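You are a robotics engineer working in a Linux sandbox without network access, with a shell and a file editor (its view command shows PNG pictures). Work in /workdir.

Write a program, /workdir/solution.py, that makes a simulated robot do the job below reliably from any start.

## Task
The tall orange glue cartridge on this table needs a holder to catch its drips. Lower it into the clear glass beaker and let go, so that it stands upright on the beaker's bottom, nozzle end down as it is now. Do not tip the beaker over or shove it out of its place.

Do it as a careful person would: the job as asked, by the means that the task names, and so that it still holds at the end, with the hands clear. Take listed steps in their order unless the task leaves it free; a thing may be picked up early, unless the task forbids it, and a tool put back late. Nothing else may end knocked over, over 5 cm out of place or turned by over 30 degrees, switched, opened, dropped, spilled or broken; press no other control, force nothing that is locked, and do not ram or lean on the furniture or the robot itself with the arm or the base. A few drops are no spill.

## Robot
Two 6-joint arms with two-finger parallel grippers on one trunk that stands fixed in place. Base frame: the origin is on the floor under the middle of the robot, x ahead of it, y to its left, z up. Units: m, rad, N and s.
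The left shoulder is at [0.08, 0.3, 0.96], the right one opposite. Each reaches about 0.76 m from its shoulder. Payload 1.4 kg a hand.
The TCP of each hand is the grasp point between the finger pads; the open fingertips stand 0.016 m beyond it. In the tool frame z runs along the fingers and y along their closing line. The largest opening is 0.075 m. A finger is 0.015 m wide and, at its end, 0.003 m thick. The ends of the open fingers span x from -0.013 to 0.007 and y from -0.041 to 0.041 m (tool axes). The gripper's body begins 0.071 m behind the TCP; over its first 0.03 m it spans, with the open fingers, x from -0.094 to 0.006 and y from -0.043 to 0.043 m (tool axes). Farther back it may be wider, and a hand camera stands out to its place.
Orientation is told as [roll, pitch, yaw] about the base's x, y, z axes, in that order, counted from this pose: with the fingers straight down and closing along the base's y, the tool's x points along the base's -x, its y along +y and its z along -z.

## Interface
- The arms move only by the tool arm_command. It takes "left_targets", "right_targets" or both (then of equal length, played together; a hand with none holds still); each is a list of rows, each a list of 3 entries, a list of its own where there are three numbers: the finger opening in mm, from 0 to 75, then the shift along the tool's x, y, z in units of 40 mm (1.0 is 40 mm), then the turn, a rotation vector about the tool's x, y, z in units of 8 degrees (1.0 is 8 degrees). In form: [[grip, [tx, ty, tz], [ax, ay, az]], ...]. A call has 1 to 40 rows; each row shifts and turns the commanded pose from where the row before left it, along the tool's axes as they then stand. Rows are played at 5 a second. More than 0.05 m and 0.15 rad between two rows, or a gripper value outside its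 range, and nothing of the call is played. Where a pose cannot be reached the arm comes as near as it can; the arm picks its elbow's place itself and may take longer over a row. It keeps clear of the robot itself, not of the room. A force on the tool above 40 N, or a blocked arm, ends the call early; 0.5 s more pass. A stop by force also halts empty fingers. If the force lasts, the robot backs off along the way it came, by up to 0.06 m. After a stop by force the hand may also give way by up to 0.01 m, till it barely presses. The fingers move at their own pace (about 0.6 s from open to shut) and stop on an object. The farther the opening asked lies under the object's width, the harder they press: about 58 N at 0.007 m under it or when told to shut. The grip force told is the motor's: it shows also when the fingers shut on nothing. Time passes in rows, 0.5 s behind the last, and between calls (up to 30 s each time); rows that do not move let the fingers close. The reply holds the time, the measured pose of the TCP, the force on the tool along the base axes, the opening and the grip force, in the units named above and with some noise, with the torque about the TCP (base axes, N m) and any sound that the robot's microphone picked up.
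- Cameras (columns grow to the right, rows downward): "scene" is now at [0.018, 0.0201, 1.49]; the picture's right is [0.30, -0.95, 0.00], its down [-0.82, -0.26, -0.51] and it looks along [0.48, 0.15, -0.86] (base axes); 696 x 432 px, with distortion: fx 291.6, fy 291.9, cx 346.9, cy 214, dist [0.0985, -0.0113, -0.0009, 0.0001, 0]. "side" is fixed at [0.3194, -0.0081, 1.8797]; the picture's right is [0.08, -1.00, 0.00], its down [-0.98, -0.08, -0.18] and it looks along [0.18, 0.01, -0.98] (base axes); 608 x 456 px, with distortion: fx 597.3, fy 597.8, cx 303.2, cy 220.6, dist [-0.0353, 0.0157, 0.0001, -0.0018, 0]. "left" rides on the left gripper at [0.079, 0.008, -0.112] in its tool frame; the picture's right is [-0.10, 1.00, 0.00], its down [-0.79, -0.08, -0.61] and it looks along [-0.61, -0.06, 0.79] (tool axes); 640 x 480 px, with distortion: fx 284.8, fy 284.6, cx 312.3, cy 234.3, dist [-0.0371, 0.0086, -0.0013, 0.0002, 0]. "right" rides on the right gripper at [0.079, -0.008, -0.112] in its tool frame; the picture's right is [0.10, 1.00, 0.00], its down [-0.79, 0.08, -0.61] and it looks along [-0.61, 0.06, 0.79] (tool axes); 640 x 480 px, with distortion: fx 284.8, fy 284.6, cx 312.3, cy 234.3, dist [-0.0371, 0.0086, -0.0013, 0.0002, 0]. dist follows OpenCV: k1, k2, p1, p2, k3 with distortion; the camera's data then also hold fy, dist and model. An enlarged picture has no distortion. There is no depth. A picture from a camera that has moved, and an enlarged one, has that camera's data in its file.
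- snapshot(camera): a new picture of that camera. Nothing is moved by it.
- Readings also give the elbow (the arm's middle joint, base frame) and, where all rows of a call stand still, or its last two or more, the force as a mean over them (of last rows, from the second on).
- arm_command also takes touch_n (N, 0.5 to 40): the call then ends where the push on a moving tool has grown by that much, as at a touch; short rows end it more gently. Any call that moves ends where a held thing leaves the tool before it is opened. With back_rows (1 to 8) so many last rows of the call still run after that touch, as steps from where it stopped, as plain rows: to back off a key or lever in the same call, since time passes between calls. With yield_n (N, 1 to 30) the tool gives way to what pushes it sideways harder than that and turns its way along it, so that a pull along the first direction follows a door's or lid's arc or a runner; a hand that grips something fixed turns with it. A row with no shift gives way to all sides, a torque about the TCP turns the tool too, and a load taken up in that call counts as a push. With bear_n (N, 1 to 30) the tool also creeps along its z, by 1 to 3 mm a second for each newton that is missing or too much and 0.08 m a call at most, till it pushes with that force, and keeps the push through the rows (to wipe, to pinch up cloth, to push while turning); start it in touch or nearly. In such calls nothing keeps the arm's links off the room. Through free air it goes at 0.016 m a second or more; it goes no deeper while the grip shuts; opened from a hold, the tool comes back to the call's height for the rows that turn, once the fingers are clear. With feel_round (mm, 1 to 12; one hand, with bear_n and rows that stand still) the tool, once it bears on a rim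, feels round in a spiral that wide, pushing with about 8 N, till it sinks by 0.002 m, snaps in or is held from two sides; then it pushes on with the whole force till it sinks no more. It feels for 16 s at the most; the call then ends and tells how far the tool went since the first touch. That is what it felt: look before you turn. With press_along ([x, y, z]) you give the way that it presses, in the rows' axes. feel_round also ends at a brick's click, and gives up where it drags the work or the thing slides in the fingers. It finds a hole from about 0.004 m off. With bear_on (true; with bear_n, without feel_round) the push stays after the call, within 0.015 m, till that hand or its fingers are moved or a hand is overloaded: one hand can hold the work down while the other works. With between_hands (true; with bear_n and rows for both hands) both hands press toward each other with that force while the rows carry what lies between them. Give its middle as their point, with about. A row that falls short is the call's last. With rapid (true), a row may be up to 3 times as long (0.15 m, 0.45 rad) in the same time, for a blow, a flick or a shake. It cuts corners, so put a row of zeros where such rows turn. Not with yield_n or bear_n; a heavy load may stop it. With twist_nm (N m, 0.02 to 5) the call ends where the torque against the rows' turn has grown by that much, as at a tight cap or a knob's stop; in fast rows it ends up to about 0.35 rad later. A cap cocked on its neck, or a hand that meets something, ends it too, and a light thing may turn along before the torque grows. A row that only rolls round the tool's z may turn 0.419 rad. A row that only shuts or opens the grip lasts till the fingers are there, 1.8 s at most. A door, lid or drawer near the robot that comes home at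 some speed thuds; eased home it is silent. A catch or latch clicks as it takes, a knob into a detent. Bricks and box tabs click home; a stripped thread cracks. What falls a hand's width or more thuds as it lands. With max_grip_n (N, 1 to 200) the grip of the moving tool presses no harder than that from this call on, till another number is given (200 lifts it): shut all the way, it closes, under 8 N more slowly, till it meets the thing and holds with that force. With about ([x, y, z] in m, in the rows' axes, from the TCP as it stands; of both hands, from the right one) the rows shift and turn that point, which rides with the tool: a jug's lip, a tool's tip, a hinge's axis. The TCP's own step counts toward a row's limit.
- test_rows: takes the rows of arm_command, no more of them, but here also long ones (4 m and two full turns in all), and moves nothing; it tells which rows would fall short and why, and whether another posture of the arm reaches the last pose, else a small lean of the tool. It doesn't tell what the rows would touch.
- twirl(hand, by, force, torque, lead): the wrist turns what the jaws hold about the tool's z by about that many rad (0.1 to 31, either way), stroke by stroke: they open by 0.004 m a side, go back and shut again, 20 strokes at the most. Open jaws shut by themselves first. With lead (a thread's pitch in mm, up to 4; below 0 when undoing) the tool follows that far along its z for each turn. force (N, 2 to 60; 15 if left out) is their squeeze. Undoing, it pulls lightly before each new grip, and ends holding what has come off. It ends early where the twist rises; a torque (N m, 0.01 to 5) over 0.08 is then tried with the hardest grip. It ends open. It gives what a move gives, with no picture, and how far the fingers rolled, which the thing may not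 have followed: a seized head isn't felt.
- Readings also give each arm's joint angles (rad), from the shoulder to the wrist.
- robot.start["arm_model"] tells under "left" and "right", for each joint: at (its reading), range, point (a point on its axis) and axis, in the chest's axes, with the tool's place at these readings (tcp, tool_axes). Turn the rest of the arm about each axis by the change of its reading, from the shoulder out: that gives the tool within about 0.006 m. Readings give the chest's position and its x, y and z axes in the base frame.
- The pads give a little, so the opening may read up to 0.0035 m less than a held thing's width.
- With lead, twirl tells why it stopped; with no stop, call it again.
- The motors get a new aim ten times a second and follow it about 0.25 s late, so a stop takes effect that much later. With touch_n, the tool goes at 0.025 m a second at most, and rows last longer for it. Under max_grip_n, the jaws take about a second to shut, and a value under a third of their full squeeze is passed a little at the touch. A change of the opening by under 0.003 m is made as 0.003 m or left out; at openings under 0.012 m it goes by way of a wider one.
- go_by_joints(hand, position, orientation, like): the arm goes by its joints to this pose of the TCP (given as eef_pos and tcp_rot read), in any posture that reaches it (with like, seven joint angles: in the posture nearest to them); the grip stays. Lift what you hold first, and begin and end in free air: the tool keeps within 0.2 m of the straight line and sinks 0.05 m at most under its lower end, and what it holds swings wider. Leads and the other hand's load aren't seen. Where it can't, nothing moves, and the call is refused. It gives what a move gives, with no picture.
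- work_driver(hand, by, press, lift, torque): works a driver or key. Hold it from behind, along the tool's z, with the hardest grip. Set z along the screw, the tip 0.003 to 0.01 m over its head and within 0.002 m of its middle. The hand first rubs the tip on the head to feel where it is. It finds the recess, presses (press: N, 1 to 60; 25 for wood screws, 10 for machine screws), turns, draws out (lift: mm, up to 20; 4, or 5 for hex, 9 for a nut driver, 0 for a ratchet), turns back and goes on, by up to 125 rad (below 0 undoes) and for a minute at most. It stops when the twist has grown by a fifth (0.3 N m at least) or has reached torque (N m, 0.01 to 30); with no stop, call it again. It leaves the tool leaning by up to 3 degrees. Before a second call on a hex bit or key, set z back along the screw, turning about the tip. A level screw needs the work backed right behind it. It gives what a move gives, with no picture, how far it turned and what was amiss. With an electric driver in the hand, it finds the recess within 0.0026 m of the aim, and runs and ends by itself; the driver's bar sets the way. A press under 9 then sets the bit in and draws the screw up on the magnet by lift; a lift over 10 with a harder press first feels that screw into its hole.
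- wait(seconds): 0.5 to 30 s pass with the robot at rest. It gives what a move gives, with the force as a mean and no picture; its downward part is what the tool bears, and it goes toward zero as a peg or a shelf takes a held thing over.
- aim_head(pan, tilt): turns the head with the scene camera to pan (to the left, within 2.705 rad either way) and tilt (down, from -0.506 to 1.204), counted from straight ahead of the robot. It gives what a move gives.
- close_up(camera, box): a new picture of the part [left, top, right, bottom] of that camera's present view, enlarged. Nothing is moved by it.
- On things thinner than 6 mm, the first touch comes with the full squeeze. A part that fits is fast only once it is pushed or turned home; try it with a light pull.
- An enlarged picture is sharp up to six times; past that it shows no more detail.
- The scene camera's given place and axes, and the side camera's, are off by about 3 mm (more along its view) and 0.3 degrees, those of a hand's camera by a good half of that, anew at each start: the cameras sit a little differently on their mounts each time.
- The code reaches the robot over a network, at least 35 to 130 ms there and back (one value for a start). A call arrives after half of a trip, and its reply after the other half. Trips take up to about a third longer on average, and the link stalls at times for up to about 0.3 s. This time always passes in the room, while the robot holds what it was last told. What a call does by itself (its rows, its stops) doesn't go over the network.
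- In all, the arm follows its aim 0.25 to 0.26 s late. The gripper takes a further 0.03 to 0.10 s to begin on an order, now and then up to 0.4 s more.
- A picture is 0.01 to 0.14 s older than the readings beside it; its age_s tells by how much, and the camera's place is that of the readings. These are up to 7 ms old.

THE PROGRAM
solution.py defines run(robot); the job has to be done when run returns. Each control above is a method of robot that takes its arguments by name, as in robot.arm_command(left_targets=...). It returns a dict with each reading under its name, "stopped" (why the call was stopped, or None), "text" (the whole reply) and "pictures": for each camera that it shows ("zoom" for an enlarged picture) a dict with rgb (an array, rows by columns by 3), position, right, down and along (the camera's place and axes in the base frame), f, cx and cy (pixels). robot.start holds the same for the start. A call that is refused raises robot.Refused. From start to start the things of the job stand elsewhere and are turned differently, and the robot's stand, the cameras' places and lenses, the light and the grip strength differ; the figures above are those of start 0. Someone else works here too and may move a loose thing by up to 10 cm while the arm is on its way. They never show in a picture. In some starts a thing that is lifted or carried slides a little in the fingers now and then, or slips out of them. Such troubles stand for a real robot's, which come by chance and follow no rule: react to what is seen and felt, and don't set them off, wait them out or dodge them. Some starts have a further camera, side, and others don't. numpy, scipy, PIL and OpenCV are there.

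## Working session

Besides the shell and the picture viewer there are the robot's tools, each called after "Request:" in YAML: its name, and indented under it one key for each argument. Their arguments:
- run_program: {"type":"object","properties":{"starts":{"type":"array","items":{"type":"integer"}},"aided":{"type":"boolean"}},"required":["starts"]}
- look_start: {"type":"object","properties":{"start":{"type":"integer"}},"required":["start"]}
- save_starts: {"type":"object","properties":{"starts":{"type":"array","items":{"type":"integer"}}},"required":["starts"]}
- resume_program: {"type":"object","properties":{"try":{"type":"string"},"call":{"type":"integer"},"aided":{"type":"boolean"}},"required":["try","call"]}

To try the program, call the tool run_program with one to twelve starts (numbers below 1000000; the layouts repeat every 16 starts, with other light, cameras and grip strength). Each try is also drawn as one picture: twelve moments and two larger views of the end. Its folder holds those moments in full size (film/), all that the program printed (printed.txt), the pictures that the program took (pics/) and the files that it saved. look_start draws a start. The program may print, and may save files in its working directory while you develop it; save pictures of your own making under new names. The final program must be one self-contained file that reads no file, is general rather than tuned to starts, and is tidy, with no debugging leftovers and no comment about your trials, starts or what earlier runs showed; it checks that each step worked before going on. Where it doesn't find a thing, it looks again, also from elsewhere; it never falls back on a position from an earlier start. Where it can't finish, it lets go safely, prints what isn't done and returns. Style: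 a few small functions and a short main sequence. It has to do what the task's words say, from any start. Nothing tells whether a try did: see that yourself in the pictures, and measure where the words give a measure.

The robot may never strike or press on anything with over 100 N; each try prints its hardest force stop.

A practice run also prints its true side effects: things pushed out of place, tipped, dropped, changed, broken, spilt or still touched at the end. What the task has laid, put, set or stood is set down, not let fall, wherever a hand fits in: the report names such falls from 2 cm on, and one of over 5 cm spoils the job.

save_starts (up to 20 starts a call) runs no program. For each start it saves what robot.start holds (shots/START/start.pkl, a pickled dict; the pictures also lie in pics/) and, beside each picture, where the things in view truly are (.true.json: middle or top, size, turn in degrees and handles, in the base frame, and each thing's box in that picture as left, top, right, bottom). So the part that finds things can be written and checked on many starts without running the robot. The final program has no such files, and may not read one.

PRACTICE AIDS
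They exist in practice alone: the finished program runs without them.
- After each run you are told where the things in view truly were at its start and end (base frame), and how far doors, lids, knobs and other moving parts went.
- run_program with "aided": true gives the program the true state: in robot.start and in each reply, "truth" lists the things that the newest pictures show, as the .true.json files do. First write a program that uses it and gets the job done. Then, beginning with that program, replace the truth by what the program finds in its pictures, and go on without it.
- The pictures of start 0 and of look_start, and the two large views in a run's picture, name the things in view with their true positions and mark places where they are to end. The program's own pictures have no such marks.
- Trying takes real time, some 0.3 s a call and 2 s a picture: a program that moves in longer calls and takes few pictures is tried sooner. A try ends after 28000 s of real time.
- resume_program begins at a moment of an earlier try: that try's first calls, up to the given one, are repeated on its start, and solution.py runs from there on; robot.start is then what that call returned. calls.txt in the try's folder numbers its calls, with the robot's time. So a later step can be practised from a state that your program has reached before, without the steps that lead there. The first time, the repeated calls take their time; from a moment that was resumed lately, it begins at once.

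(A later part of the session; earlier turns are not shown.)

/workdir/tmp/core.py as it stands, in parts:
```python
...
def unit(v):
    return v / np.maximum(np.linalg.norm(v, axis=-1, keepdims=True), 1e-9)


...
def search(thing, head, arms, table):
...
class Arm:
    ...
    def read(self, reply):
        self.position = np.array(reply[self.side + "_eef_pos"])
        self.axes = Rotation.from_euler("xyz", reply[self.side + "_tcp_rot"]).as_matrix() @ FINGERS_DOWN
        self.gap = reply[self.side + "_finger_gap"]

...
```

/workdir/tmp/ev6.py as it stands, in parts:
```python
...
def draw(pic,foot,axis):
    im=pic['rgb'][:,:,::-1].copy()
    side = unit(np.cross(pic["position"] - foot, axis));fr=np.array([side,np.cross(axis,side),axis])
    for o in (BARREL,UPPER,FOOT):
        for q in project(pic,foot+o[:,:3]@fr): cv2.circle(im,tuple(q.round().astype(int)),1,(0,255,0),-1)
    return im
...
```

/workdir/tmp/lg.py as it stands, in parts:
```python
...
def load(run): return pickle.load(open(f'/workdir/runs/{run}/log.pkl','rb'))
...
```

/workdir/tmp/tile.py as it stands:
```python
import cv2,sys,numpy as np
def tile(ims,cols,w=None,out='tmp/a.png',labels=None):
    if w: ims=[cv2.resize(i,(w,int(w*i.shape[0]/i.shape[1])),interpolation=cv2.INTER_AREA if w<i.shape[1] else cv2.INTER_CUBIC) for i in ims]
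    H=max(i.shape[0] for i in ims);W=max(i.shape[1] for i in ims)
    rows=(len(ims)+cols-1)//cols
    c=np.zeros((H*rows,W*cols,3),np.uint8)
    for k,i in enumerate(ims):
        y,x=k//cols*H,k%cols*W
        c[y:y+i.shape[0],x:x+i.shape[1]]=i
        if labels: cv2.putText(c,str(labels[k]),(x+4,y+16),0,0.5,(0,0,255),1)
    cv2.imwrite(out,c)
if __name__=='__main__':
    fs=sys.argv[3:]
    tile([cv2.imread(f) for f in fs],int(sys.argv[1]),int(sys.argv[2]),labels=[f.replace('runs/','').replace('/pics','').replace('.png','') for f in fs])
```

```bash
cd /workdir && cat tmp/dev.py tmp/fake.py tmp/mk.sh tmp/show.py; ls runs | tail -30
```

```text
# ======== dev wrapper
import pickle as _pk, sys as _sys, traceback as _tb
_LOG=[];_OUT=[];_T={};_N=[0]
def _say(*a): _OUT.append(' '.join(str(x) for x in a))
def _who():
    f=_sys._getframe(2);n=[]
    while f and f.f_code.co_name not in('_run0',):
        if f.f_code.co_name not in('send','call','<lambda>','move','run','transfer','zoom','<module>'): n.append(f.f_code.co_name)
        if f.f_code.co_name=='run': break
        f=f.f_back
    return '/'.join(n[::-1][:3])
def _mm(v): return '['+' '.join(f'{1000*x:.0f}' for x in v)+']'
class _Proxy:
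    def __init__(s,r):
        s._r=r;s.start=r.start;s.Refused=r.Refused
        for t in r.start.get('truth',[]): _T[t['name']]=t
    def __getattr__(s,name):
        def call(**k):
            r=getattr(s._r,name)(**k);_N[0]+=1;w=_who()
            tr=r.get('truth') or []
            for t in tr: _T[t['name']]=t
            if name in('snapshot','close_up'):
                p=list(r['pictures'].values())[0]
                _LOG.append((f'{_N[0]}:{w}',p,tr,None))
                tt=[f"{t['name'][:3]} {_mm(t['centre'])} t{t.get('tilt')}" for t in tr if t['name'] in('glue cartridge','lab beaker')]
                _say(_N[0],w,name,k.get('camera'),*tt)
            elif name=='arm_command':
                h='left' if 'left_targets' in k else 'right'
                _say(_N[0],w,f"t{r['time']}",h[0],len(k[h+'_targets']),_mm(r[h+'_eef_pos']),np.degrees(r[h+'_tcp_rot']).round(0),'gap',r[h+'_finger_gap'],'F',np.round(r[h+'_force']),r['stopped'] or '',*[f'{a}={b}' for a,b in r.items() if 'reach' in a or 'sound' in a or 'hear' in a])
            else: _say(_N[0],w,name,k)
            return r
        return call
_fit0=fit
def fit(picture,score,*a,**k):
    f=_fit0(picture,score,*a,**k)
    _say('    fit',score.__name__[:4],'foot',_mm(f.foot),'mid',_mm(f.foot+0.055*f.axis),'lean',np.degrees(f.axis[:2]).round(1),f's {f.score:.2f}')
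    return f
_look0=Hold.look
def _look(self):
    ok=_look0(self);_say('    hold top',_mm(self.top),'axis',np.degrees(self.axis).round(1),'rise',_mm([self.rise()]) if hasattr(self,'taken_top') else '');return ok
Hold.look=_look
_run0=run
_print=print
def print(*a): _say('PRINT',*a);_print(*a)
def run(robot):
    try: _run0(_Proxy(robot))
    finally:
        _pk.dump(_LOG,open('log.pkl','wb'));open('trace.txt','w').write('\n'.join(_OUT)+'\n')

# stale-position test: the first survey reports a thing away from where it is
_survey0=survey;_F=[0]
def survey(head,arms):
    s=_survey0(head,arms);_F[0]+=1
    if _F[0]>1: return s
    k=int(round(head.view['f']*10));rng=np.random.default_rng(k)
    a=rng.uniform(0,2*np.pi);d=rng.uniform(0.03,0.1)*np.array([np.cos(a),np.sin(a),0]);which=FAKE or ('cartridge','beaker')[k%2]
    print('FAKE',which,_mm(d))
    return s._replace(**{which:getattr(s,which)+d})
FAKE=None
#!/bin/sh
cd /workdir
if [ "$1" = final ]; then cp tmp/core.py solution.py; else cat tmp/core.py tmp/dev.py > solution.py; fi
python3 -c "import ast;ast.parse(open('solution.py').read())"
import sys,pickle,cv2,numpy as np
sys.path.insert(0,'/workdir/tmp')
from tile import tile
# show.py WIDTH COLS run:call,call ...
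ims=[];lab=[]
for a in sys.argv[3:]:
    r,cs=a.split(':');L=pickle.load(open(f'/workdir/runs/{r}/log.pkl','rb'))
    for c in cs.split(','):
        E=[e for e in L if e[0].split(':')[0]==c] if c.isdigit() else [e for e in L if c in e[0]]
        for e in E: ims.append(e[1]['rgb'][:,:,::-1].copy());lab.append(r[4:]+' '+e[0])
tile(ims,int(sys.argv[2]),int(sys.argv[1]),labels=lab)
010_start47
010_start48
010_start49
010_start50
010_start51
011_start34
012_start52
012_start53
012_start54
012_start55
012_start56
012_start57
012_start58
012_start59
012_start60
012_start61
012_start62
012_start65
013_start66
013_start67
013_start68
013_start69
013_start70
013_start71
013_start72
013_start73
013_start74
013_start75
013_start78
013_start81
```

```bash
cd /workdir && cut -c1-220 runs/013_start74/trace.txt | head -150
```

```text
1 clear_hands/park t1.2 r 3 [380 -298 1000] [  0. -17.   0.] gap 0.0619 F [2. 1. 0.] 
2 clear_hands/park t3.5 r 9 [357 -459 1101] [ -1. -59. -27.] gap 0.0619 F [1. 1. 1.] 
3 clear_hands/park t4.7 l 3 [287 300 996] [ -0. -17.  -0.] gap 0.0619 F [-3.  2. -4.] 
4 clear_hands/park t7.2 l 10 [358 460 1105] [  0. -60.  28.] gap 0.0619 F [2. 0. 4.] 
5 survey/survey/search aim_head {'pan': -0.013580151737592153, 'tilt': 0.9179335435494559}
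6 survey/survey/search snapshot scene glu [517 125 905] t0 lab [537 -67 897] t0
7 survey/survey/search close_up scene glu [517 125 905] t0 lab [537 -67 897] t0
8 survey/survey/search close_up scene glu [517 125 905] t0 lab [537 -67 897] t0
    fit cart foot [522 126 841] mid [522 125 896] lean [ 0.7 -0.3] s 0.95
9 survey/survey/search aim_head {'pan': -0.05758636938380096, 'tilt': 0.9185433415053423}
10 survey/survey/search snapshot scene glu [517 125 905] t0 lab [537 -67 897] t0
11 survey/survey/search close_up scene glu [517 125 905] t0 lab [537 -67 897] t0
12 survey/survey/search close_up scene glu [517 125 905] t0 lab [537 -67 897] t0
    fit beak foot [543 -70 841] mid [543 -70 896] lean [0. 0.] s 0.82
PRINT FAKE beaker [56 52 0]
13 pick_up/go t17.6 r 23 [508 80 1073] [ -2. -66.  69.] gap 0.0619 F [-7. -4. -3.] 
14 pick_up/go t18.9 r 4 [503 81 996] [  0. -65.  68.] gap 0.0619 F [-0. -0.  3.] 
15 pick_up/sight_grasp/see_cartridge snapshot right glu [517 125 905] t0 lab [537 -67 897] t0
    fit cart foot [499 151 865] mid [500 149 920] lean [ 1.1 -2.7] s 0.50
16 pick_up/go t20.9 r 6 [488 118 978] [  5. -64.  64.] gap 0.0619 F [-6. -6. -1.] 
17 pick_up/sight_grasp/see_cartridge snapshot right glu [517 125 905] t1 lab [537 -67 897] t0
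    fit cart foot [516 135 866] mid [514 131 920] lean [-2.4 -4.1] s 0.62
18 pick_up/settle t22.4 r 4 [504 126 972] [  4. -65.  65.] gap 0.0619 F [-9. -6. -1.] 
19 pick_up/settle t23.4 r 2 [507 127 967] [  5. -65.  64.] gap 0.0619 F [-7. -3. -1.] 
20 pick_up/settle t24.1 r 1 [509 126 968] [  5. -65.  64.] gap 0.0619 F [-6. -3. -1.] 
21 pick_up/settle t24.9 r 1 [510 126 967] [  5. -65.  64.] gap 0.0619 F [-5. -3.  1.] 
22 pick_up/sight_grasp/see_cartridge snapshot right glu [517 125 905] t0 lab [537 -67 897] t0
    fit cart foot [501 141 864] mid [501 137 919] lean [ 0.  -3.8] s 0.55
23 pick_up/settle t26.0 r 2 [507 128 965] [  5. -65.  64.] gap 0.0619 F [3. 0. 2.] 
24 pick_up/settle t27.0 r 2 [501 131 959] [  6. -64.  63.] gap 0.0619 F [4. 3. 1.] 
25 pick_up/settle t27.7 r 1 [500 132 958] [  6. -64.  63.] gap 0.0619 F [ 1.  0. -2.] 
26 pick_up/settle t28.5 r 1 [499 131 958] [  6. -63.  63.] gap 0.0619 F [ 1. -0. -2.] 
27 pick_up/settle t29.4 r 2 [500 132 964] [  6. -63.  63.] gap 0.0619 F [-1. -1. -3.] 
28 pick_up/sight_grasp/see_cartridge snapshot right glu [517 125 905] t0 lab [537 -67 897] t0
    fit cart foot [514 134 865] mid [514 132 920] lean [-0.6 -2.4] s 0.70
29 pick_up/settle t30.6 r 2 [506 132 976] [  5. -64.  64.] gap 0.0619 F [-0. -2. -1.] 
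30 pick_up/settle t31.5 r 2 [509 129 976] [  5. -65.  63.] gap 0.0619 F [-1.  0.  1.] 
31 pick_up/settle t32.5 r 2 [512 128 973] [  5. -65.  64.] gap 0.0619 F [-0. -0.  2.] 
32 pick_up/settle t33.2 r 1 [512 128 968] [  5. -65.  63.] gap 0.0619 F [-4. -3.  2.] 
33 pick_up/sight_grasp/see_cartridge snapshot right glu [517 125 905] t0 lab [537 -67 897] t0
    fit cart foot [496 148 867] mid [499 140 921] lean [ 4.  -8.8] s 0.47
PRINT Trouble: the cartridge is not in front of the fingers.
34 clear_hands/park t36.0 r 10 [497 86 1050] [  7. -63.  62.] gap 0.0619 F [ 1.  0. -2.] 
35 clear_hands/park t40.1 r 17 [358 -461 1103] [  2. -61. -30.] gap 0.0619 F [-0.  0.  0.] 
36 survey/survey/search aim_head {'pan': -0.05160949478951072, 'tilt': 0.9122103227210392}
37 survey/survey/search snapshot scene glu [517 125 905] t0 lab [537 -67 897] t0
38 survey/survey/search close_up scene glu [517 125 905] t0 lab [537 -67 897] t0
39 survey/survey/search close_up scene glu [517 125 905] t0 lab [537 -67 897] t0
    fit cart foot [521 125 842] mid [522 125 897] lean [ 0.7 -0.2] s 0.94
40 survey/survey/search aim_head {'pan': -0.052028023914898344, 'tilt': 0.9187155163025054}
41 survey/survey/search snapshot scene glu [517 125 905] t0 lab [537 -67 897] t0
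42 survey/survey/search close_up scene glu [517 125 905] t0 lab [537 -67 897] t0
43 survey/survey/search close_up scene glu [517 125 905] t0 lab [537 -67 897] t0
    fit beak foot [542 -70 842] mid [542 -70 897] lean [0. 0.] s 0.83
44 pick_up/go t50.1 r 23 [506 76 1073] [ -1. -56.  62.] gap 0.0619 F [-10.  -7.  -6.] 
45 pick_up/go t51.5 r 4 [499 82 981] [  1. -54.  61.] gap 0.0619 F [6. 3. 2.] 
46 pick_up/sight_grasp/see_cartridge snapshot right glu [517 125 905] t0 lab [537 -67 897] t0
    fit cart foot [516 136 866] mid [516 133 921] lean [-0.5 -2.4] s 0.83
47 pick_up/go t52.8 r 3 [500 105 1000] [ -1. -56.  64.] gap 0.0619 F [-4. -3. -1.] 
48 pick_up/go/settle t53.8 r 2 [501 105 993] [ -1. -56.  64.] gap 0.0619 F [1. 0. 2.] 
49 pick_up/sight_grasp/see_cartridge snapshot right glu [517 125 905] t0 lab [537 -67 897] t0
    fit cart foot [516 137 864] mid [516 134 919] lean [-0.3 -2.4] s 0.84
50 pick_up/settle t55.7 r 6 [509 120 967] [  0. -56.  64.] gap 0.0619 F [-10.  -8.  -3.] 
51 pick_up/settle t56.7 r 2 [514 128 969] [ -1. -56.  64.] gap 0.0619 F [-6. -6. -1.] 
52 pick_up/settle t57.4 r 1 [514 129 966] [ -1. -56.  64.] gap 0.0619 F [-5. -4. -1.] 
53 pick_up/sight_grasp/see_cartridge snapshot right glu [517 125 905] t0 lab [537 -67 897] t0
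    fit cart foot [515 135 864] mid [514 132 919] lean [-0.5 -3. ] s 0.83
54 pick_up/settle t58.4 r 1 [514 128 963] [ -0. -56.  64.] gap 0.0619 F [3. 2. 1.] 
55 pick_up/settle t59.1 r 1 [513 127 960] [  0. -56.  64.] gap 0.0619 F [4. 2. 1.] 
56 pick_up/settle t59.9 r 1 [512 127 960] [  0. -56.  63.] gap 0.0619 F [-0.  0. -1.] 
57 pick_up/settle t60.6 r 1 [512 126 961] [  0. -55.  63.] gap 0.0619 F [-2. -2. -2.] 
58 pick_up/settle t61.5 r 1 [512 126 965] [  0. -55.  63.] gap 0.0619 F [-7. -6. -3.] 
59 pick_up/sight_grasp/see_cartridge snapshot right glu [517 125 905] t0 lab [537 -67 897] t0
    fit cart foot [516 135 864] mid [515 133 919] lean [-0.7 -2.7] s 0.85
60 pick_up/grip t63.8 r 1 [514 127 968] [  0. -56.  63.] gap 0.0307 F [-5. -4.  0.] 
61 pick_up/__init__/_look snapshot right glu [519 125 905] t1 lab [537 -67 897] t0
    fit cart foot [518 136 864] mid [518 133 919] lean [ 0.  -3.1] s 0.88
    hold top [-7 -2 0] axis [-45.8  -1.2 -34.5] rise 
62 lift/go t65.3 r 4 [511 125 1014] [  0. -56.  63.] gap 0.0307 F [-7. -6. -2.] 
63 lift/_look/look snapshot right glu [517 124 951] t1 lab [537 -67 897] t0
    fit cart foot [515 135 910] mid [515 131 965] lean [ 0.2 -3.3] s 0.84
    hold top [-7 -3 1] axis [-45.8  -1.4 -34.5] rise [45]
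64 lift/go t67.9 r 9 [473 89 1086] [  2. -54.  62.] gap 0.0307 F [ 0.  0. -4.] 
65 lift/go/settle t69.0 r 3 [468 86 1105] [  1. -55.  62.] gap 0.0307 F [-4. -2. -4.] 
66 lift/_look/look snapshot right glu [471 87 1043] t1 lab [537 -67 897] t0
    fit cart foot [471 93 1001] mid [472 91 1056] lean [ 1.1 -2.7] s 1.02
    hold top [-7 -3 0] axis [-45.7  -1.5 -34.5] rise [137]
67 centre_over_beaker/go t72.2 r 12 [538 -67 1100] [  1. -55.  25.] gap 0.0307 F [5. 3. 3.] 
68 centre_over_beaker/_look/look snapshot right glu [541 -67 1040] t0 lab [537 -67 897] t0
    fit cart foot [544 -63 996] mid [544 -65 1051] lean [-0.2 -2. ] s 1.01
    hold top [-8 -3 1] axis [-46.1  -1.4 -34. ] rise [132]
69 centre_over_beaker/see close_up scene glu [541 -67 1040] t0 lab [537 -67 897] t0
    fit beak foot [542 -70 842] mid [542 -70 897] lean [0. 0.] s 0.77
70 centre_over_beaker/carried_middle close_up scene glu [541 -67 1040] t0 lab [537 -67 897] t0
    fit cart foot [550 -68 974] mid [551 -69 1029] lean [ 0.9 -0.8] s 0.90
71 centre_over_beaker/go t73.5 r 1 [529 -70 1104] [  1. -56.  25.] gap 0.0307 F [5. 2. 2.] 
72 centre_over_beaker/_look/look snapshot right glu [534 -72 1044] t1 lab [537 -67 897] t0
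    fit cart foot [538 -66 1000] mid [537 -68 1055] lean [-1.5 -2.5] s 1.01
    hold top [-8 -3 1] axis [-46.   -1.3 -34.1] rise [136]
73 centre_over_beaker/see close_up scene glu [534 -72 1044] t1 lab [537 -67 897] t0
    fit beak foot [542 -70 842] mid [542 -70 897] lean [0. 0.] s 0.76
74 centre_over_beaker/carried_middle close_up scene glu [534 -72 1044] t1 lab [537 -67 897] t0
    fit cart foot [544 -73 977] mid [544 -74 1032] lean [-0.4 -1.1] s 0.92
75 lower t75.8 r 6 [529 -66 1063] [  0. -56.  25.] gap 0.0307 F [5. 1. 2.] 
76 lower/_look/look snapshot right glu [534 -68 1003] t1 lab [537 -67 897] t0
    fit cart foot [538 -62 959] mid [536 -64 1014] lean [-1.7 -2.5] s 1.10
    hold top [-8 -3 1] axis [-45.9  -1.4 -34.2] rise [95]
77 lower t77.8 r 6 [527 -66 1024] [  0. -56.  25.] gap 0.0307 F [6. 2. 1.] 
78 lower/_look/look snapshot right glu [533 -68 965] t1 lab [537 -67 897] t0
    fit cart foot [536 -61 920] mid [534 -64 975] lean [-1.5 -2.4] s 1.08
    hold top [-8 -3 1] axis [-46.2  -1.3 -33.9] rise [56]
79 lower t79.5 r 5 [527 -65 1003] [  0. -57.  25.] gap 0.0307 F [0. 0. 1.] 
80 lower/_look/look snapshot right glu [534 -67 944] t2 lab [537 -67 897] t0
    fit cart foot [538 -60 899] mid [535 -63 954] lean [-2.7 -3. ] s 1.02
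    hold top [-7 -3 1] axis [-46.   -1.4 -34.2] rise [35]
81 lower t80.9 r 3 [526 -67 986] [  1. -57.  25.] gap 0.0307 F [1. 0. 1.] 
82 lower/_look/look snapshot right glu [533 -68 927] t2 lab [537 -67 897] t0
    fit cart foot [536 -62 882] mid [534 -65 937] lean [-2.9 -3.1] s 1.01
    hold top [-7 -3 0] axis [-46.   -1.3 -34.2] rise [18]
83 lower t82.0 r 2 [528 -65 977] [  1. -57.  25.] gap 0.0307 F [0. 1. 2.] 
84 lower t82.7 r 1 [527 -66 972] [  1. -57.  25.] gap 0.0307 F [-1. -0.  1.] 
85 let_go/grip t83.7 r 1 [527 -66 973] [  1. -57.  25.] gap 0.0406 F [1. 1. 2.] 
86 let_go t86.0 r 9 [490 -84 1021] [  1. -58.  25.] gap 0.0406 F [4. 2. 1.] 
87 clear_hands/park t87.8 r 6 [447 -104 1067] [  0. -58.  25.] gap 0.0406 F [1. 0. 0.] 
88 clear_hands/park t90.3 r 10 [354 -459 1101] [  1. -60. -30.] gap 0.0406 F [-1.  2. -4.] 
89 survey/survey/search aim_head {'pan': -0.05200730822265727, 'tilt': 0.9122003383859314}
90 survey/survey/search snapshot scene glu [535 -67 909] t0 lab [537 -67 897] t0
91 survey/survey/search close_up scene glu [535 -67 909] t0 lab [537 -67 897] t0
92 survey/survey/search close_up scene glu [535 -67 909] t0 lab [537 -67 897] t0
    fit cart foot [538 -68 847] mid [539 -68 902] lean [ 0.9 -0.3] s 0.53
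93 survey/survey/search close_up scene glu [535 -67 909] t0 lab [537 -67 897] t0
    fit cart foot [488 197 847] mid [485 197 902] lean [-3.2 -0.2] s 0.35
94 survey/survey/search close_up scene glu [535 -67 909] t0 lab [537 -67 897] t0
    fit cart foot [645 217 848] mid [645 222 903] lean [0.3 4.7] s 0.24
95 survey/survey/search aim_head {'pan': -0.633512046226764, 'tilt': 0.8375905380053997}
96 survey/survey/search snapshot scene glu [535 -67 909] t0 lab [537 -67 897] t0
97 survey/survey/search close_up scene glu [535 -67 909] t0 lab [537 -67 897] t0
98 survey/survey/search close_up scene glu [535 -67 909] t0 lab [537 -67 897] t0
    fit cart foot [535 -69 850] mid [535 -69 905] lean [ 0.5 -0.4] s 0.58
99 survey/survey/search close_up scene glu [535 -67 909] t0 lab [537 -67 897] t0
    fit cart foot [535 -69 850] mid [535 -69 905] lean [ 0.5 -0.4] s 0.58
100 survey/survey/search close_up scene glu [535 -67 909] t0 lab [537 -67 897] t0
    fit cart foot [535 -69 850] mid [535 -69 905] lean [ 0.6 -0.4] s 0.58
101 survey/survey/search aim_head {'pan': 0.6230669310811574, 'tilt': 0.8339258293428226}
102 survey/survey/search snapshot scene glu [535 -67 909] t0 lab [537 -67 897] t0
103 survey/survey/search close_up scene glu [535 -67 909] t0 lab [537 -67 897] t0
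104 survey/survey/search close_up scene glu [535 -67 909] t0 lab [537 -67 897] t0
    fit cart foot [537 -65 850] mid [538 -66 905] lean [ 0.8 -0.2] s 0.53
105 survey/survey/search close_up scene glu [535 -67 909] t0 lab [537 -67 897] t0
    fit cart foot [468 368 851] mid [468 368 906] lean [ 0.5 -0.5] s 0.35
```

```bash
cd /workdir && cut -c1-220 runs/013_start75/trace.txt | head -150; ls runs/013_start75 runs/013_start75/film; cat runs/013_start75/printed.txt
```

```text
1 clear_hands/park t1.2 r 3 [384 -304 1002] [ -0. -18.   0.] gap 0.062 F [3. 2. 3.] 
2 clear_hands/park t3.6 r 9 [357 -458 1096] [ -1. -59. -27.] gap 0.062 F [ 2.  1. -1.] 
3 clear_hands/park t4.8 l 3 [287 302 995] [  0. -17.   0.] gap 0.062 F [-3.  1. -4.] 
4 clear_hands/park t7.6 l 10 [360 459 1105] [ -1. -60.  29.] gap 0.062 F [3. 1. 4.] 
5 survey/survey/search aim_head {'pan': -0.019322249181746007, 'tilt': 0.9379843312531727}
6 survey/survey/search snapshot scene glu [659 25 905] t0 lab [541 -130 897] t0
7 survey/survey/search close_up scene glu [659 25 905] t0 lab [541 -130 897] t0
8 survey/survey/search close_up scene glu [659 25 905] t0 lab [541 -130 897] t0
    fit cart foot [659 24 853] mid [658 23 908] lean [-0.5 -0.4] s 1.29
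9 survey/survey/search aim_head {'pan': -0.05685408544165324, 'tilt': 0.9079790894043}
10 survey/survey/search snapshot scene glu [659 25 905] t0 lab [541 -130 897] t0
11 survey/survey/search close_up scene glu [659 25 905] t0 lab [541 -130 897] t0
12 survey/survey/search close_up scene glu [659 25 905] t0 lab [541 -130 897] t0
    fit beak foot [541 -130 853] mid [541 -130 908] lean [0. 0.] s 0.75
PRINT FAKE beaker [41 -89 0]
13 pick_up/go t18.2 r 21 [626 -13 1089] [ -1. -71.  43.] gap 0.062 F [-13.  -5.  -5.] 
14 pick_up/go t19.6 r 4 [625 -8 1009] [ -0. -70.  44.] gap 0.062 F [ 0. -0.  2.] 
15 pick_up/sight_grasp/see_cartridge snapshot right glu [659 25 905] t0 lab [541 -130 897] t0
    fit cart foot [666 42 872] mid [661 39 926] lean [-5.6 -2.6] s 0.70
16 pick_up/go t21.6 r 5 [633 17 985] [ -5. -69.  48.] gap 0.062 F [ 2. -1.  1.] 
17 pick_up/sight_grasp/see_cartridge snapshot right glu [659 25 905] t0 lab [540 -118 897] t0
    fit cart foot [659 35 871] mid [654 35 926] lean [-4.6 -0. ] s 0.79
18 pick_up/settle t23.3 r 4 [645 29 975] [ -6. -70.  49.] gap 0.062 F [-9. -6. -2.] 
19 pick_up/settle t24.3 r 2 [647 32 973] [ -6. -69.  49.] gap 0.062 F [-4. -3. -0.] 
20 pick_up/settle t25.2 r 1 [648 34 971] [ -6. -69.  49.] gap 0.062 F [-12.  -8.  -2.] 
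21 pick_up/sight_grasp/see_cartridge snapshot right glu [659 25 905] t0 lab [546 -100 897] t0
    fit cart foot [656 36 870] mid [652 35 924] lean [-4.4 -0.3] s 0.78
22 pick_up/grip t27.7 r 1 [648 34 971] [ -5. -69.  49.] gap 0.0305 F [-10.  -5.   1.] 
23 pick_up/__init__/_look snapshot right glu [658 26 905] t0 lab [546 -100 897] t0
    fit cart foot [657 37 870] mid [651 36 924] lean [-6.3 -1.7] s 0.79
    hold top [-7 2 -5] axis [-51.3   1.2 -25.5] rise 
24 lift/go t29.4 r 4 [648 34 1004] [ -5. -68.  48.] gap 0.0305 F [-14.  -7.  -2.] 
25 lift/_look/look snapshot right glu [656 26 936] t1 lab [546 -100 897] t0
    fit cart foot [653 37 901] mid [650 37 955] lean [-2.9 -0. ] s 0.76
    hold top [-6 2 -1] axis [-52.5   0.3 -23. ] rise [31]
26 lift/go t32.3 r 10 [615 17 1087] [ -4. -68.  47.] gap 0.0305 F [-3. -0. -5.] 
27 lift/go/settle t33.5 r 3 [612 13 1114] [ -5. -69.  48.] gap 0.0305 F [-12.  -4.  -6.] 
28 lift/_look/look snapshot right glu [618 9 1042] t1 lab [546 -100 897] t0
    fit cart foot [622 19 1009] mid [614 15 1063] lean [-8.7 -4.1] s 0.74
    hold top [-1 3 -7] axis [-49.4   1.2 -28.9] rise [138]
29 centre_over_beaker/go t37.6 r 16 [592 -218 1104] [ -4. -68.  15.] gap 0.0305 F [-0. -1. -2.] 
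30 centre_over_beaker/go/settle t38.6 r 2 [590 -221 1110] [ -4. -69.  14.] gap 0.0305 F [5. 0. 0.] 
31 centre_over_beaker/_look/look snapshot right glu [599 -222 1037] t0 lab [546 -100 897] t0
    fit cart foot [601 -223 1004] mid [592 -222 1058] lean [-8.9  0.9] s 0.72
    hold top [0 1 -7] axis [-49.8   0.8 -28.3] rise [133]
32 centre_over_beaker/see close_up scene glu [599 -222 1037] t0 lab [546 -100 897] t0
    fit beak foot [616 -254 853] mid [616 -254 908] lean [0. 0.] s 0.01
33 centre_over_beaker/park t41.5 r 9 [358 -459 1098] [  2. -61. -30.] gap 0.0305 F [-1.  1. -2.] 
34 centre_over_beaker/search/views aim_head {'pan': -0.05104323147615707, 'tilt': 0.910984554821632}
35 centre_over_beaker/search/views snapshot scene glu [361 -447 1025] t9 lab [546 -100 897] t0
36 centre_over_beaker/search/views close_up scene glu [361 -447 1025] t9 lab [546 -100 897] t0
37 centre_over_beaker/search/see close_up scene glu [361 -447 1025] t9 lab [546 -100 897] t0
    fit beak foot [546 -101 853] mid [546 -101 908] lean [0. 0.] s 0.75
38 centre_over_beaker/go t50.3 r 28 [550 -105 1112] [ -7. -69.  29.] gap 0.0305 F [-6. -3. -6.] 
39 centre_over_beaker/_look/look snapshot right glu [559 -111 1037] t1 lab [546 -100 897] t0
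    fit cart foot [572 -100 1006] mid [560 -102 1059] lean [-13.3  -2.3] s 0.79
    hold top [0 2 -3] axis [-47.2   0.6 -32.5] rise [133]
40 centre_over_beaker/see close_up scene glu [559 -111 1037] t1 lab [546 -100 897] t0
    fit beak foot [546 -101 853] mid [546 -101 908] lean [0. 0.] s 0.75
41 centre_over_beaker/carried_middle close_up scene glu [559 -111 1038] t1 lab [546 -100 897] t0
    fit cart foot [556 -113 986] mid [555 -112 1041] lean [-1.1  1. ] s 0.91
42 centre_over_beaker/go t52.7 r 2 [541 -93 1116] [ -5. -61.  28.] gap 0.03 F [-2. -0. -2.] 
43 centre_over_beaker/_look/look snapshot right glu [543 -102 1039] t7 lab [546 -100 897] t0
    fit cart foot [550 -93 1004] mid [544 -92 1059] lean [-6.3  0.7] s 0.75
    hold top [3 2 -1] axis [-47.5   0.7 -32. ] rise [134]
44 centre_over_beaker/see close_up scene glu [543 -102 1039] t7 lab [546 -100 897] t0
    fit beak foot [546 -101 853] mid [546 -101 908] lean [0. 0.] s 0.70
45 centre_over_beaker/carried_middle close_up scene glu [543 -102 1039] t7 lab [546 -100 897] t0
    fit cart foot [536 -106 987] mid [540 -103 1042] lean [5.  3.2] s 1.09
46 lower t55.3 r 6 [546 -91 1079] [ -5. -61.  28.] gap 0.03 F [ 1. -1.  2.] 
47 lower/_look/look snapshot right glu [548 -100 1003] t7 lab [546 -100 897] t0
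    fit cart foot [557 -90 967] mid [550 -90 1022] lean [-6.9  0.3] s 0.74
    hold top [3 2 -0] axis [-47.1   0.6 -32.6] rise [97]
48 lower t57.4 r 6 [547 -90 1040] [ -5. -62.  28.] gap 0.03 F [2. 1. 3.] 
49 lower/_look/look snapshot right glu [550 -99 963] t7 lab [546 -100 897] t0
    fit cart foot [558 -90 928] mid [551 -89 982] lean [-7.1  0.3] s 0.79
    hold top [3 2 -1] axis [-47.1   0.7 -32.7] rise [58]
50 lower t59.3 r 5 [547 -90 1007] [ -5. -62.  28.] gap 0.03 F [-2. -1.  1.] 
51 lower/_look/look snapshot right glu [550 -99 930] t7 lab [546 -100 897] t0
    fit cart foot [558 -89 895] mid [551 -89 950] lean [-6.9  0.3] s 0.76
    hold top [3 2 -1] axis [-47.2   0.6 -32.5] rise [25]
52 lower t60.6 r 2 [546 -91 994] [ -5. -62.  28.] gap 0.03 F [1. 1. 2.] 
53 lower t61.5 r 1 [547 -90 989] [ -5. -62.  28.] gap 0.03 F [1. 1. 2.] 
54 lower t62.3 r 1 [546 -90 987] [ -5. -62.  28.] gap 0.03 F [-2. -0.  2.] 
55 let_go/grip t63.3 r 1 [546 -90 987] [ -5. -62.  28.] gap 0.041 F [-1.  0.  1.] 
56 let_go t65.8 r 9 [509 -105 1032] [ -5. -62.  28.] gap 0.041 F [8. 3. 1.] 
57 clear_hands/park t67.4 r 5 [469 -123 1074] [ -5. -62.  28.] gap 0.041 F [5. 1. 1.] 
58 clear_hands/park t70.0 r 10 [356 -460 1099] [ -1. -60. -28.] gap 0.041 F [-1.  2. -2.] 
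59 survey/survey/search aim_head {'pan': -0.05204875610186586, 'tilt': 0.9129582813867283}
60 survey/survey/search snapshot scene glu [544 -102 909] t0 lab [546 -100 897] t0
61 survey/survey/search close_up scene glu [544 -102 909] t0 lab [546 -100 897] t0
62 survey/survey/search close_up scene glu [544 -102 909] t0 lab [546 -100 897] t0
    fit cart foot [544 -103 854] mid [544 -103 909] lean [ 0.4 -0.4] s 1.02
63 survey/survey/search aim_head {'pan': -0.052017664008166445, 'tilt': 0.9098295335081366}
64 survey/survey/search snapshot scene glu [544 -102 909] t0 lab [546 -100 897] t0
65 survey/survey/search close_up scene glu [544 -102 909] t0 lab [546 -100 897] t0
66 survey/survey/search close_up scene glu [544 -102 909] t0 lab [546 -100 897] t0
    fit beak foot [545 -101 854] mid [545 -101 909] lean [0. 0.] s 0.73
PRINT Done: the cartridge stands upright in the beaker.
runs/013_start75:
calls.txt
film
film.png
log.pkl
pics
printed.txt
solution.py
trace.txt

runs/013_start75/film:
00_0s.png
01_9s.png
02_12s.png
03_23s.png
04_29s.png
05_43s.png
06_43s.png
07_55s.png
08_61s.png
09_71s.png
10_71s.png
11_75s.png
FAKE beaker [41 -89 0]
Done: the cartridge stands upright in the beaker.
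```

```bash
cd /workdir && python3 tmp/show.py 640 3 013_start74:15,22,33,46,92,8 && echo ok
```

```text
ok
```

View /workdir/tmp/a.png

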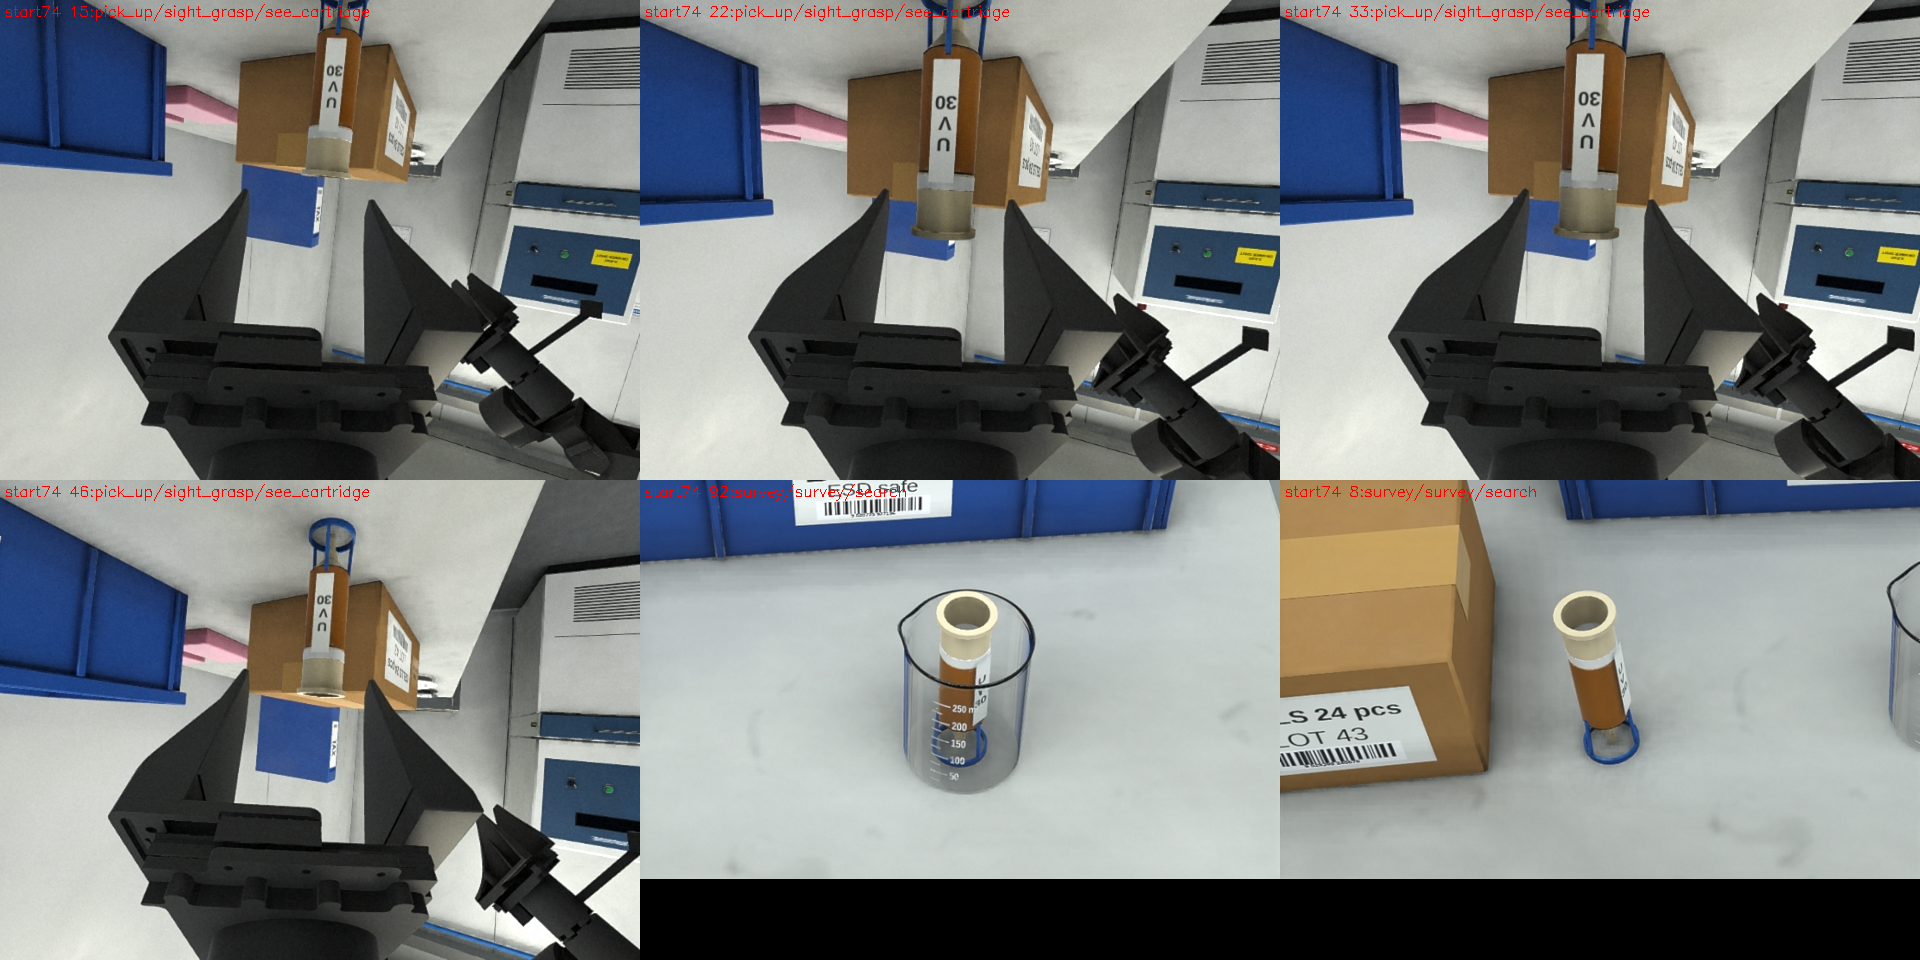

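```bash
cd /workdir && cat tmp/ev6.py; echo ------; cat tmp/ev8.py; echo -----; cat tmp/tile.py; ls runs | wc -l; ls runs/*/log.pkl | wc -l; nproc; ls shots | wc -l
```

```text
import sys,glob,re,pickle; sys.path.insert(0,'tmp')
from core import *
from tile import tile
def draw(pic,foot,axis):
    im=pic['rgb'][:,:,::-1].copy()
    side = unit(np.cross(pic["position"] - foot, axis));fr=np.array([side,np.cross(axis,side),axis])
    for o in (BARREL,UPPER,FOOT):
        for q in project(pic,foot+o[:,:3]@fr): cv2.circle(im,tuple(q.round().astype(int)),1,(0,255,0),-1)
    return im
def cases(pats=('012','010')):
  for d in sorted(sum([glob.glob(f'runs/{p}_*') for p in pats],[])):
    L=pickle.load(open(d+'/log.pkl','rb'));T=open(d+'/trace.txt').read().split('\n')
    e=[e for e in L if 'see_cartridge' in e[0] and 'dist' in e[1]][0];n=e[0].split(':')[0]
    i=[i for i,l in enumerate(T) if l.startswith(n+' ')][0]
    m=re.search(r'foot \[(.*?)\] mid \[(.*?)\]',T[i+1]);foot=np.array(m.group(1).split(),float)/1000;mid=np.array(m.group(2).split(),float)/1000
    yield d,e[1],foot,mid
if __name__=='__main__':
  rng=np.random.default_rng(0);out=[]
  for d,pic,foot,mid in cases():
    for off in(0.03,0.04,0.07,0.1):
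        for k in range(2):
            v=unit(rng.normal(size=3)*[1,1,1 if off<0.05 else 0])*off
            f=fit(pic,cartridge_score,mid-0.055*UP+v,UP,0.014,0.08)
            err=distance(f.foot+0.055*f.axis,mid)
            if err>0.008: out.append((f.score,f'{d[14:]} s{f.score:.2f} e{err*1000:.0f}',draw(pic,f.foot,f.axis)[:260,130:530]))
  out.sort(key=lambda x:-x[0]);out=out[:16]
  tile([o[2] for o in out],4,labels=[o[1] for o in out])
------
import sys; sys.path.insert(0,'tmp')
from ev7 import *
out=[];ims=[]
for d,pic,foot,mid in cases():
    fs=[fit2(pic,cartridge_score,mid-0.055*UP+dz*UP,UP,0.012,0.08,(0.003,0.0015,0.0008),(2000,1000)+(300,)*6) for dz in(-0.03,0,0.03)]
    f=max(fs,key=lambda f:f.score)
    soft=soften(pic,f.foot,0.0008)
    inner,outer=sample(soft,BARREL,f.foot[None],f.axis[None],(1,-1))
    deep,=sample(soft,BARREL,f.foot[None],f.axis[None],(3,))
    o=orange(inner)[0];print(d[5:],f'{f.score:.2f}','fill',o.reshape(4,8).mean(1),'deep',orange(deep)[0].reshape(4,8).mean(1),'out',orange(outer)[0].reshape(4,8).mean(1),'sag',round((f.foot[2]-0.85)*1000))
    if f.score<0.86: ims.append(cv2.resize(draw(pic,f.foot,f.axis)[:260,230:430],None,fx=1.5,fy=1.5))
tile(ims,6)
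-----
import cv2,sys,numpy as np
def tile(ims,cols,w=None,out='tmp/a.png',labels=None):
    if w: ims=[cv2.resize(i,(w,int(w*i.shape[0]/i.shape[1])),interpolation=cv2.INTER_AREA if w<i.shape[1] else cv2.INTER_CUBIC) for i in ims]
    H=max(i.shape[0] for i in ims);W=max(i.shape[1] for i in ims)
    rows=(len(ims)+cols-1)//cols
    c=np.zeros((H*rows,W*cols,3),np.uint8)
    for k,i in enumerate(ims):
        y,x=k//cols*H,k%cols*W
        c[y:y+i.shape[0],x:x+i.shape[1]]=i
        if labels: cv2.putText(c,str(labels[k]),(x+4,y+16),0,0.5,(0,0,255),1)
    cv2.imwrite(out,c)
if __name__=='__main__':
    fs=sys.argv[3:]
    tile([cv2.imread(f) for f in fs],int(sys.argv[1]),int(sys.argv[2]),labels=[f.replace('runs/','').replace('/pics','').replace('.png','') for f in fs])
78
67
2
16
```

```bash
cd /workdir && cat > tmp/ev9.py <<'EOF'
import sys; sys.path.insert(0,'tmp')
from ev6 import *
def logged(d):
    L=pickle.load(open(d+'/log.pkl','rb'));T=open(d+'/trace.txt').read().split('\n')
    idx={l.split()[0]:i for i,l in enumerate(T) if l[:1].isdigit()}
    for e in L:
        n=e[0].split(':')[0];l=T[idx[n]+1]
        m=re.search(r'fit (\w+) foot \[(.*?)\] mid \[(.*?)\].* s (\S+)',l)
        if m:
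            foot,mid=[np.array(m.group(k).split(),float)/1000 for k in(2,3)]
            yield dict(run=d,n=int(n),who=e[0].split(':')[1],pic=e[1],truth=e[2],kind=m.group(1),foot=foot,mid=mid,score=float(m.group(4)))
if __name__=='__main__':
    ims=[];lab=[]
    for c in logged('runs/013_start74'):
        if c['n'] in(15,17,22,28,33,46):
            ims.append(cv2.resize(draw(c['pic'],c['foot'],unit(c['mid']-c['foot']))[:280,200:460],None,fx=2.4,fy=2.4));lab.append(f"{c['n']} {c['score']}")
    tile(ims,3,labels=lab)
EOF
python3 tmp/ev9.py
```

```text
(no output)
```

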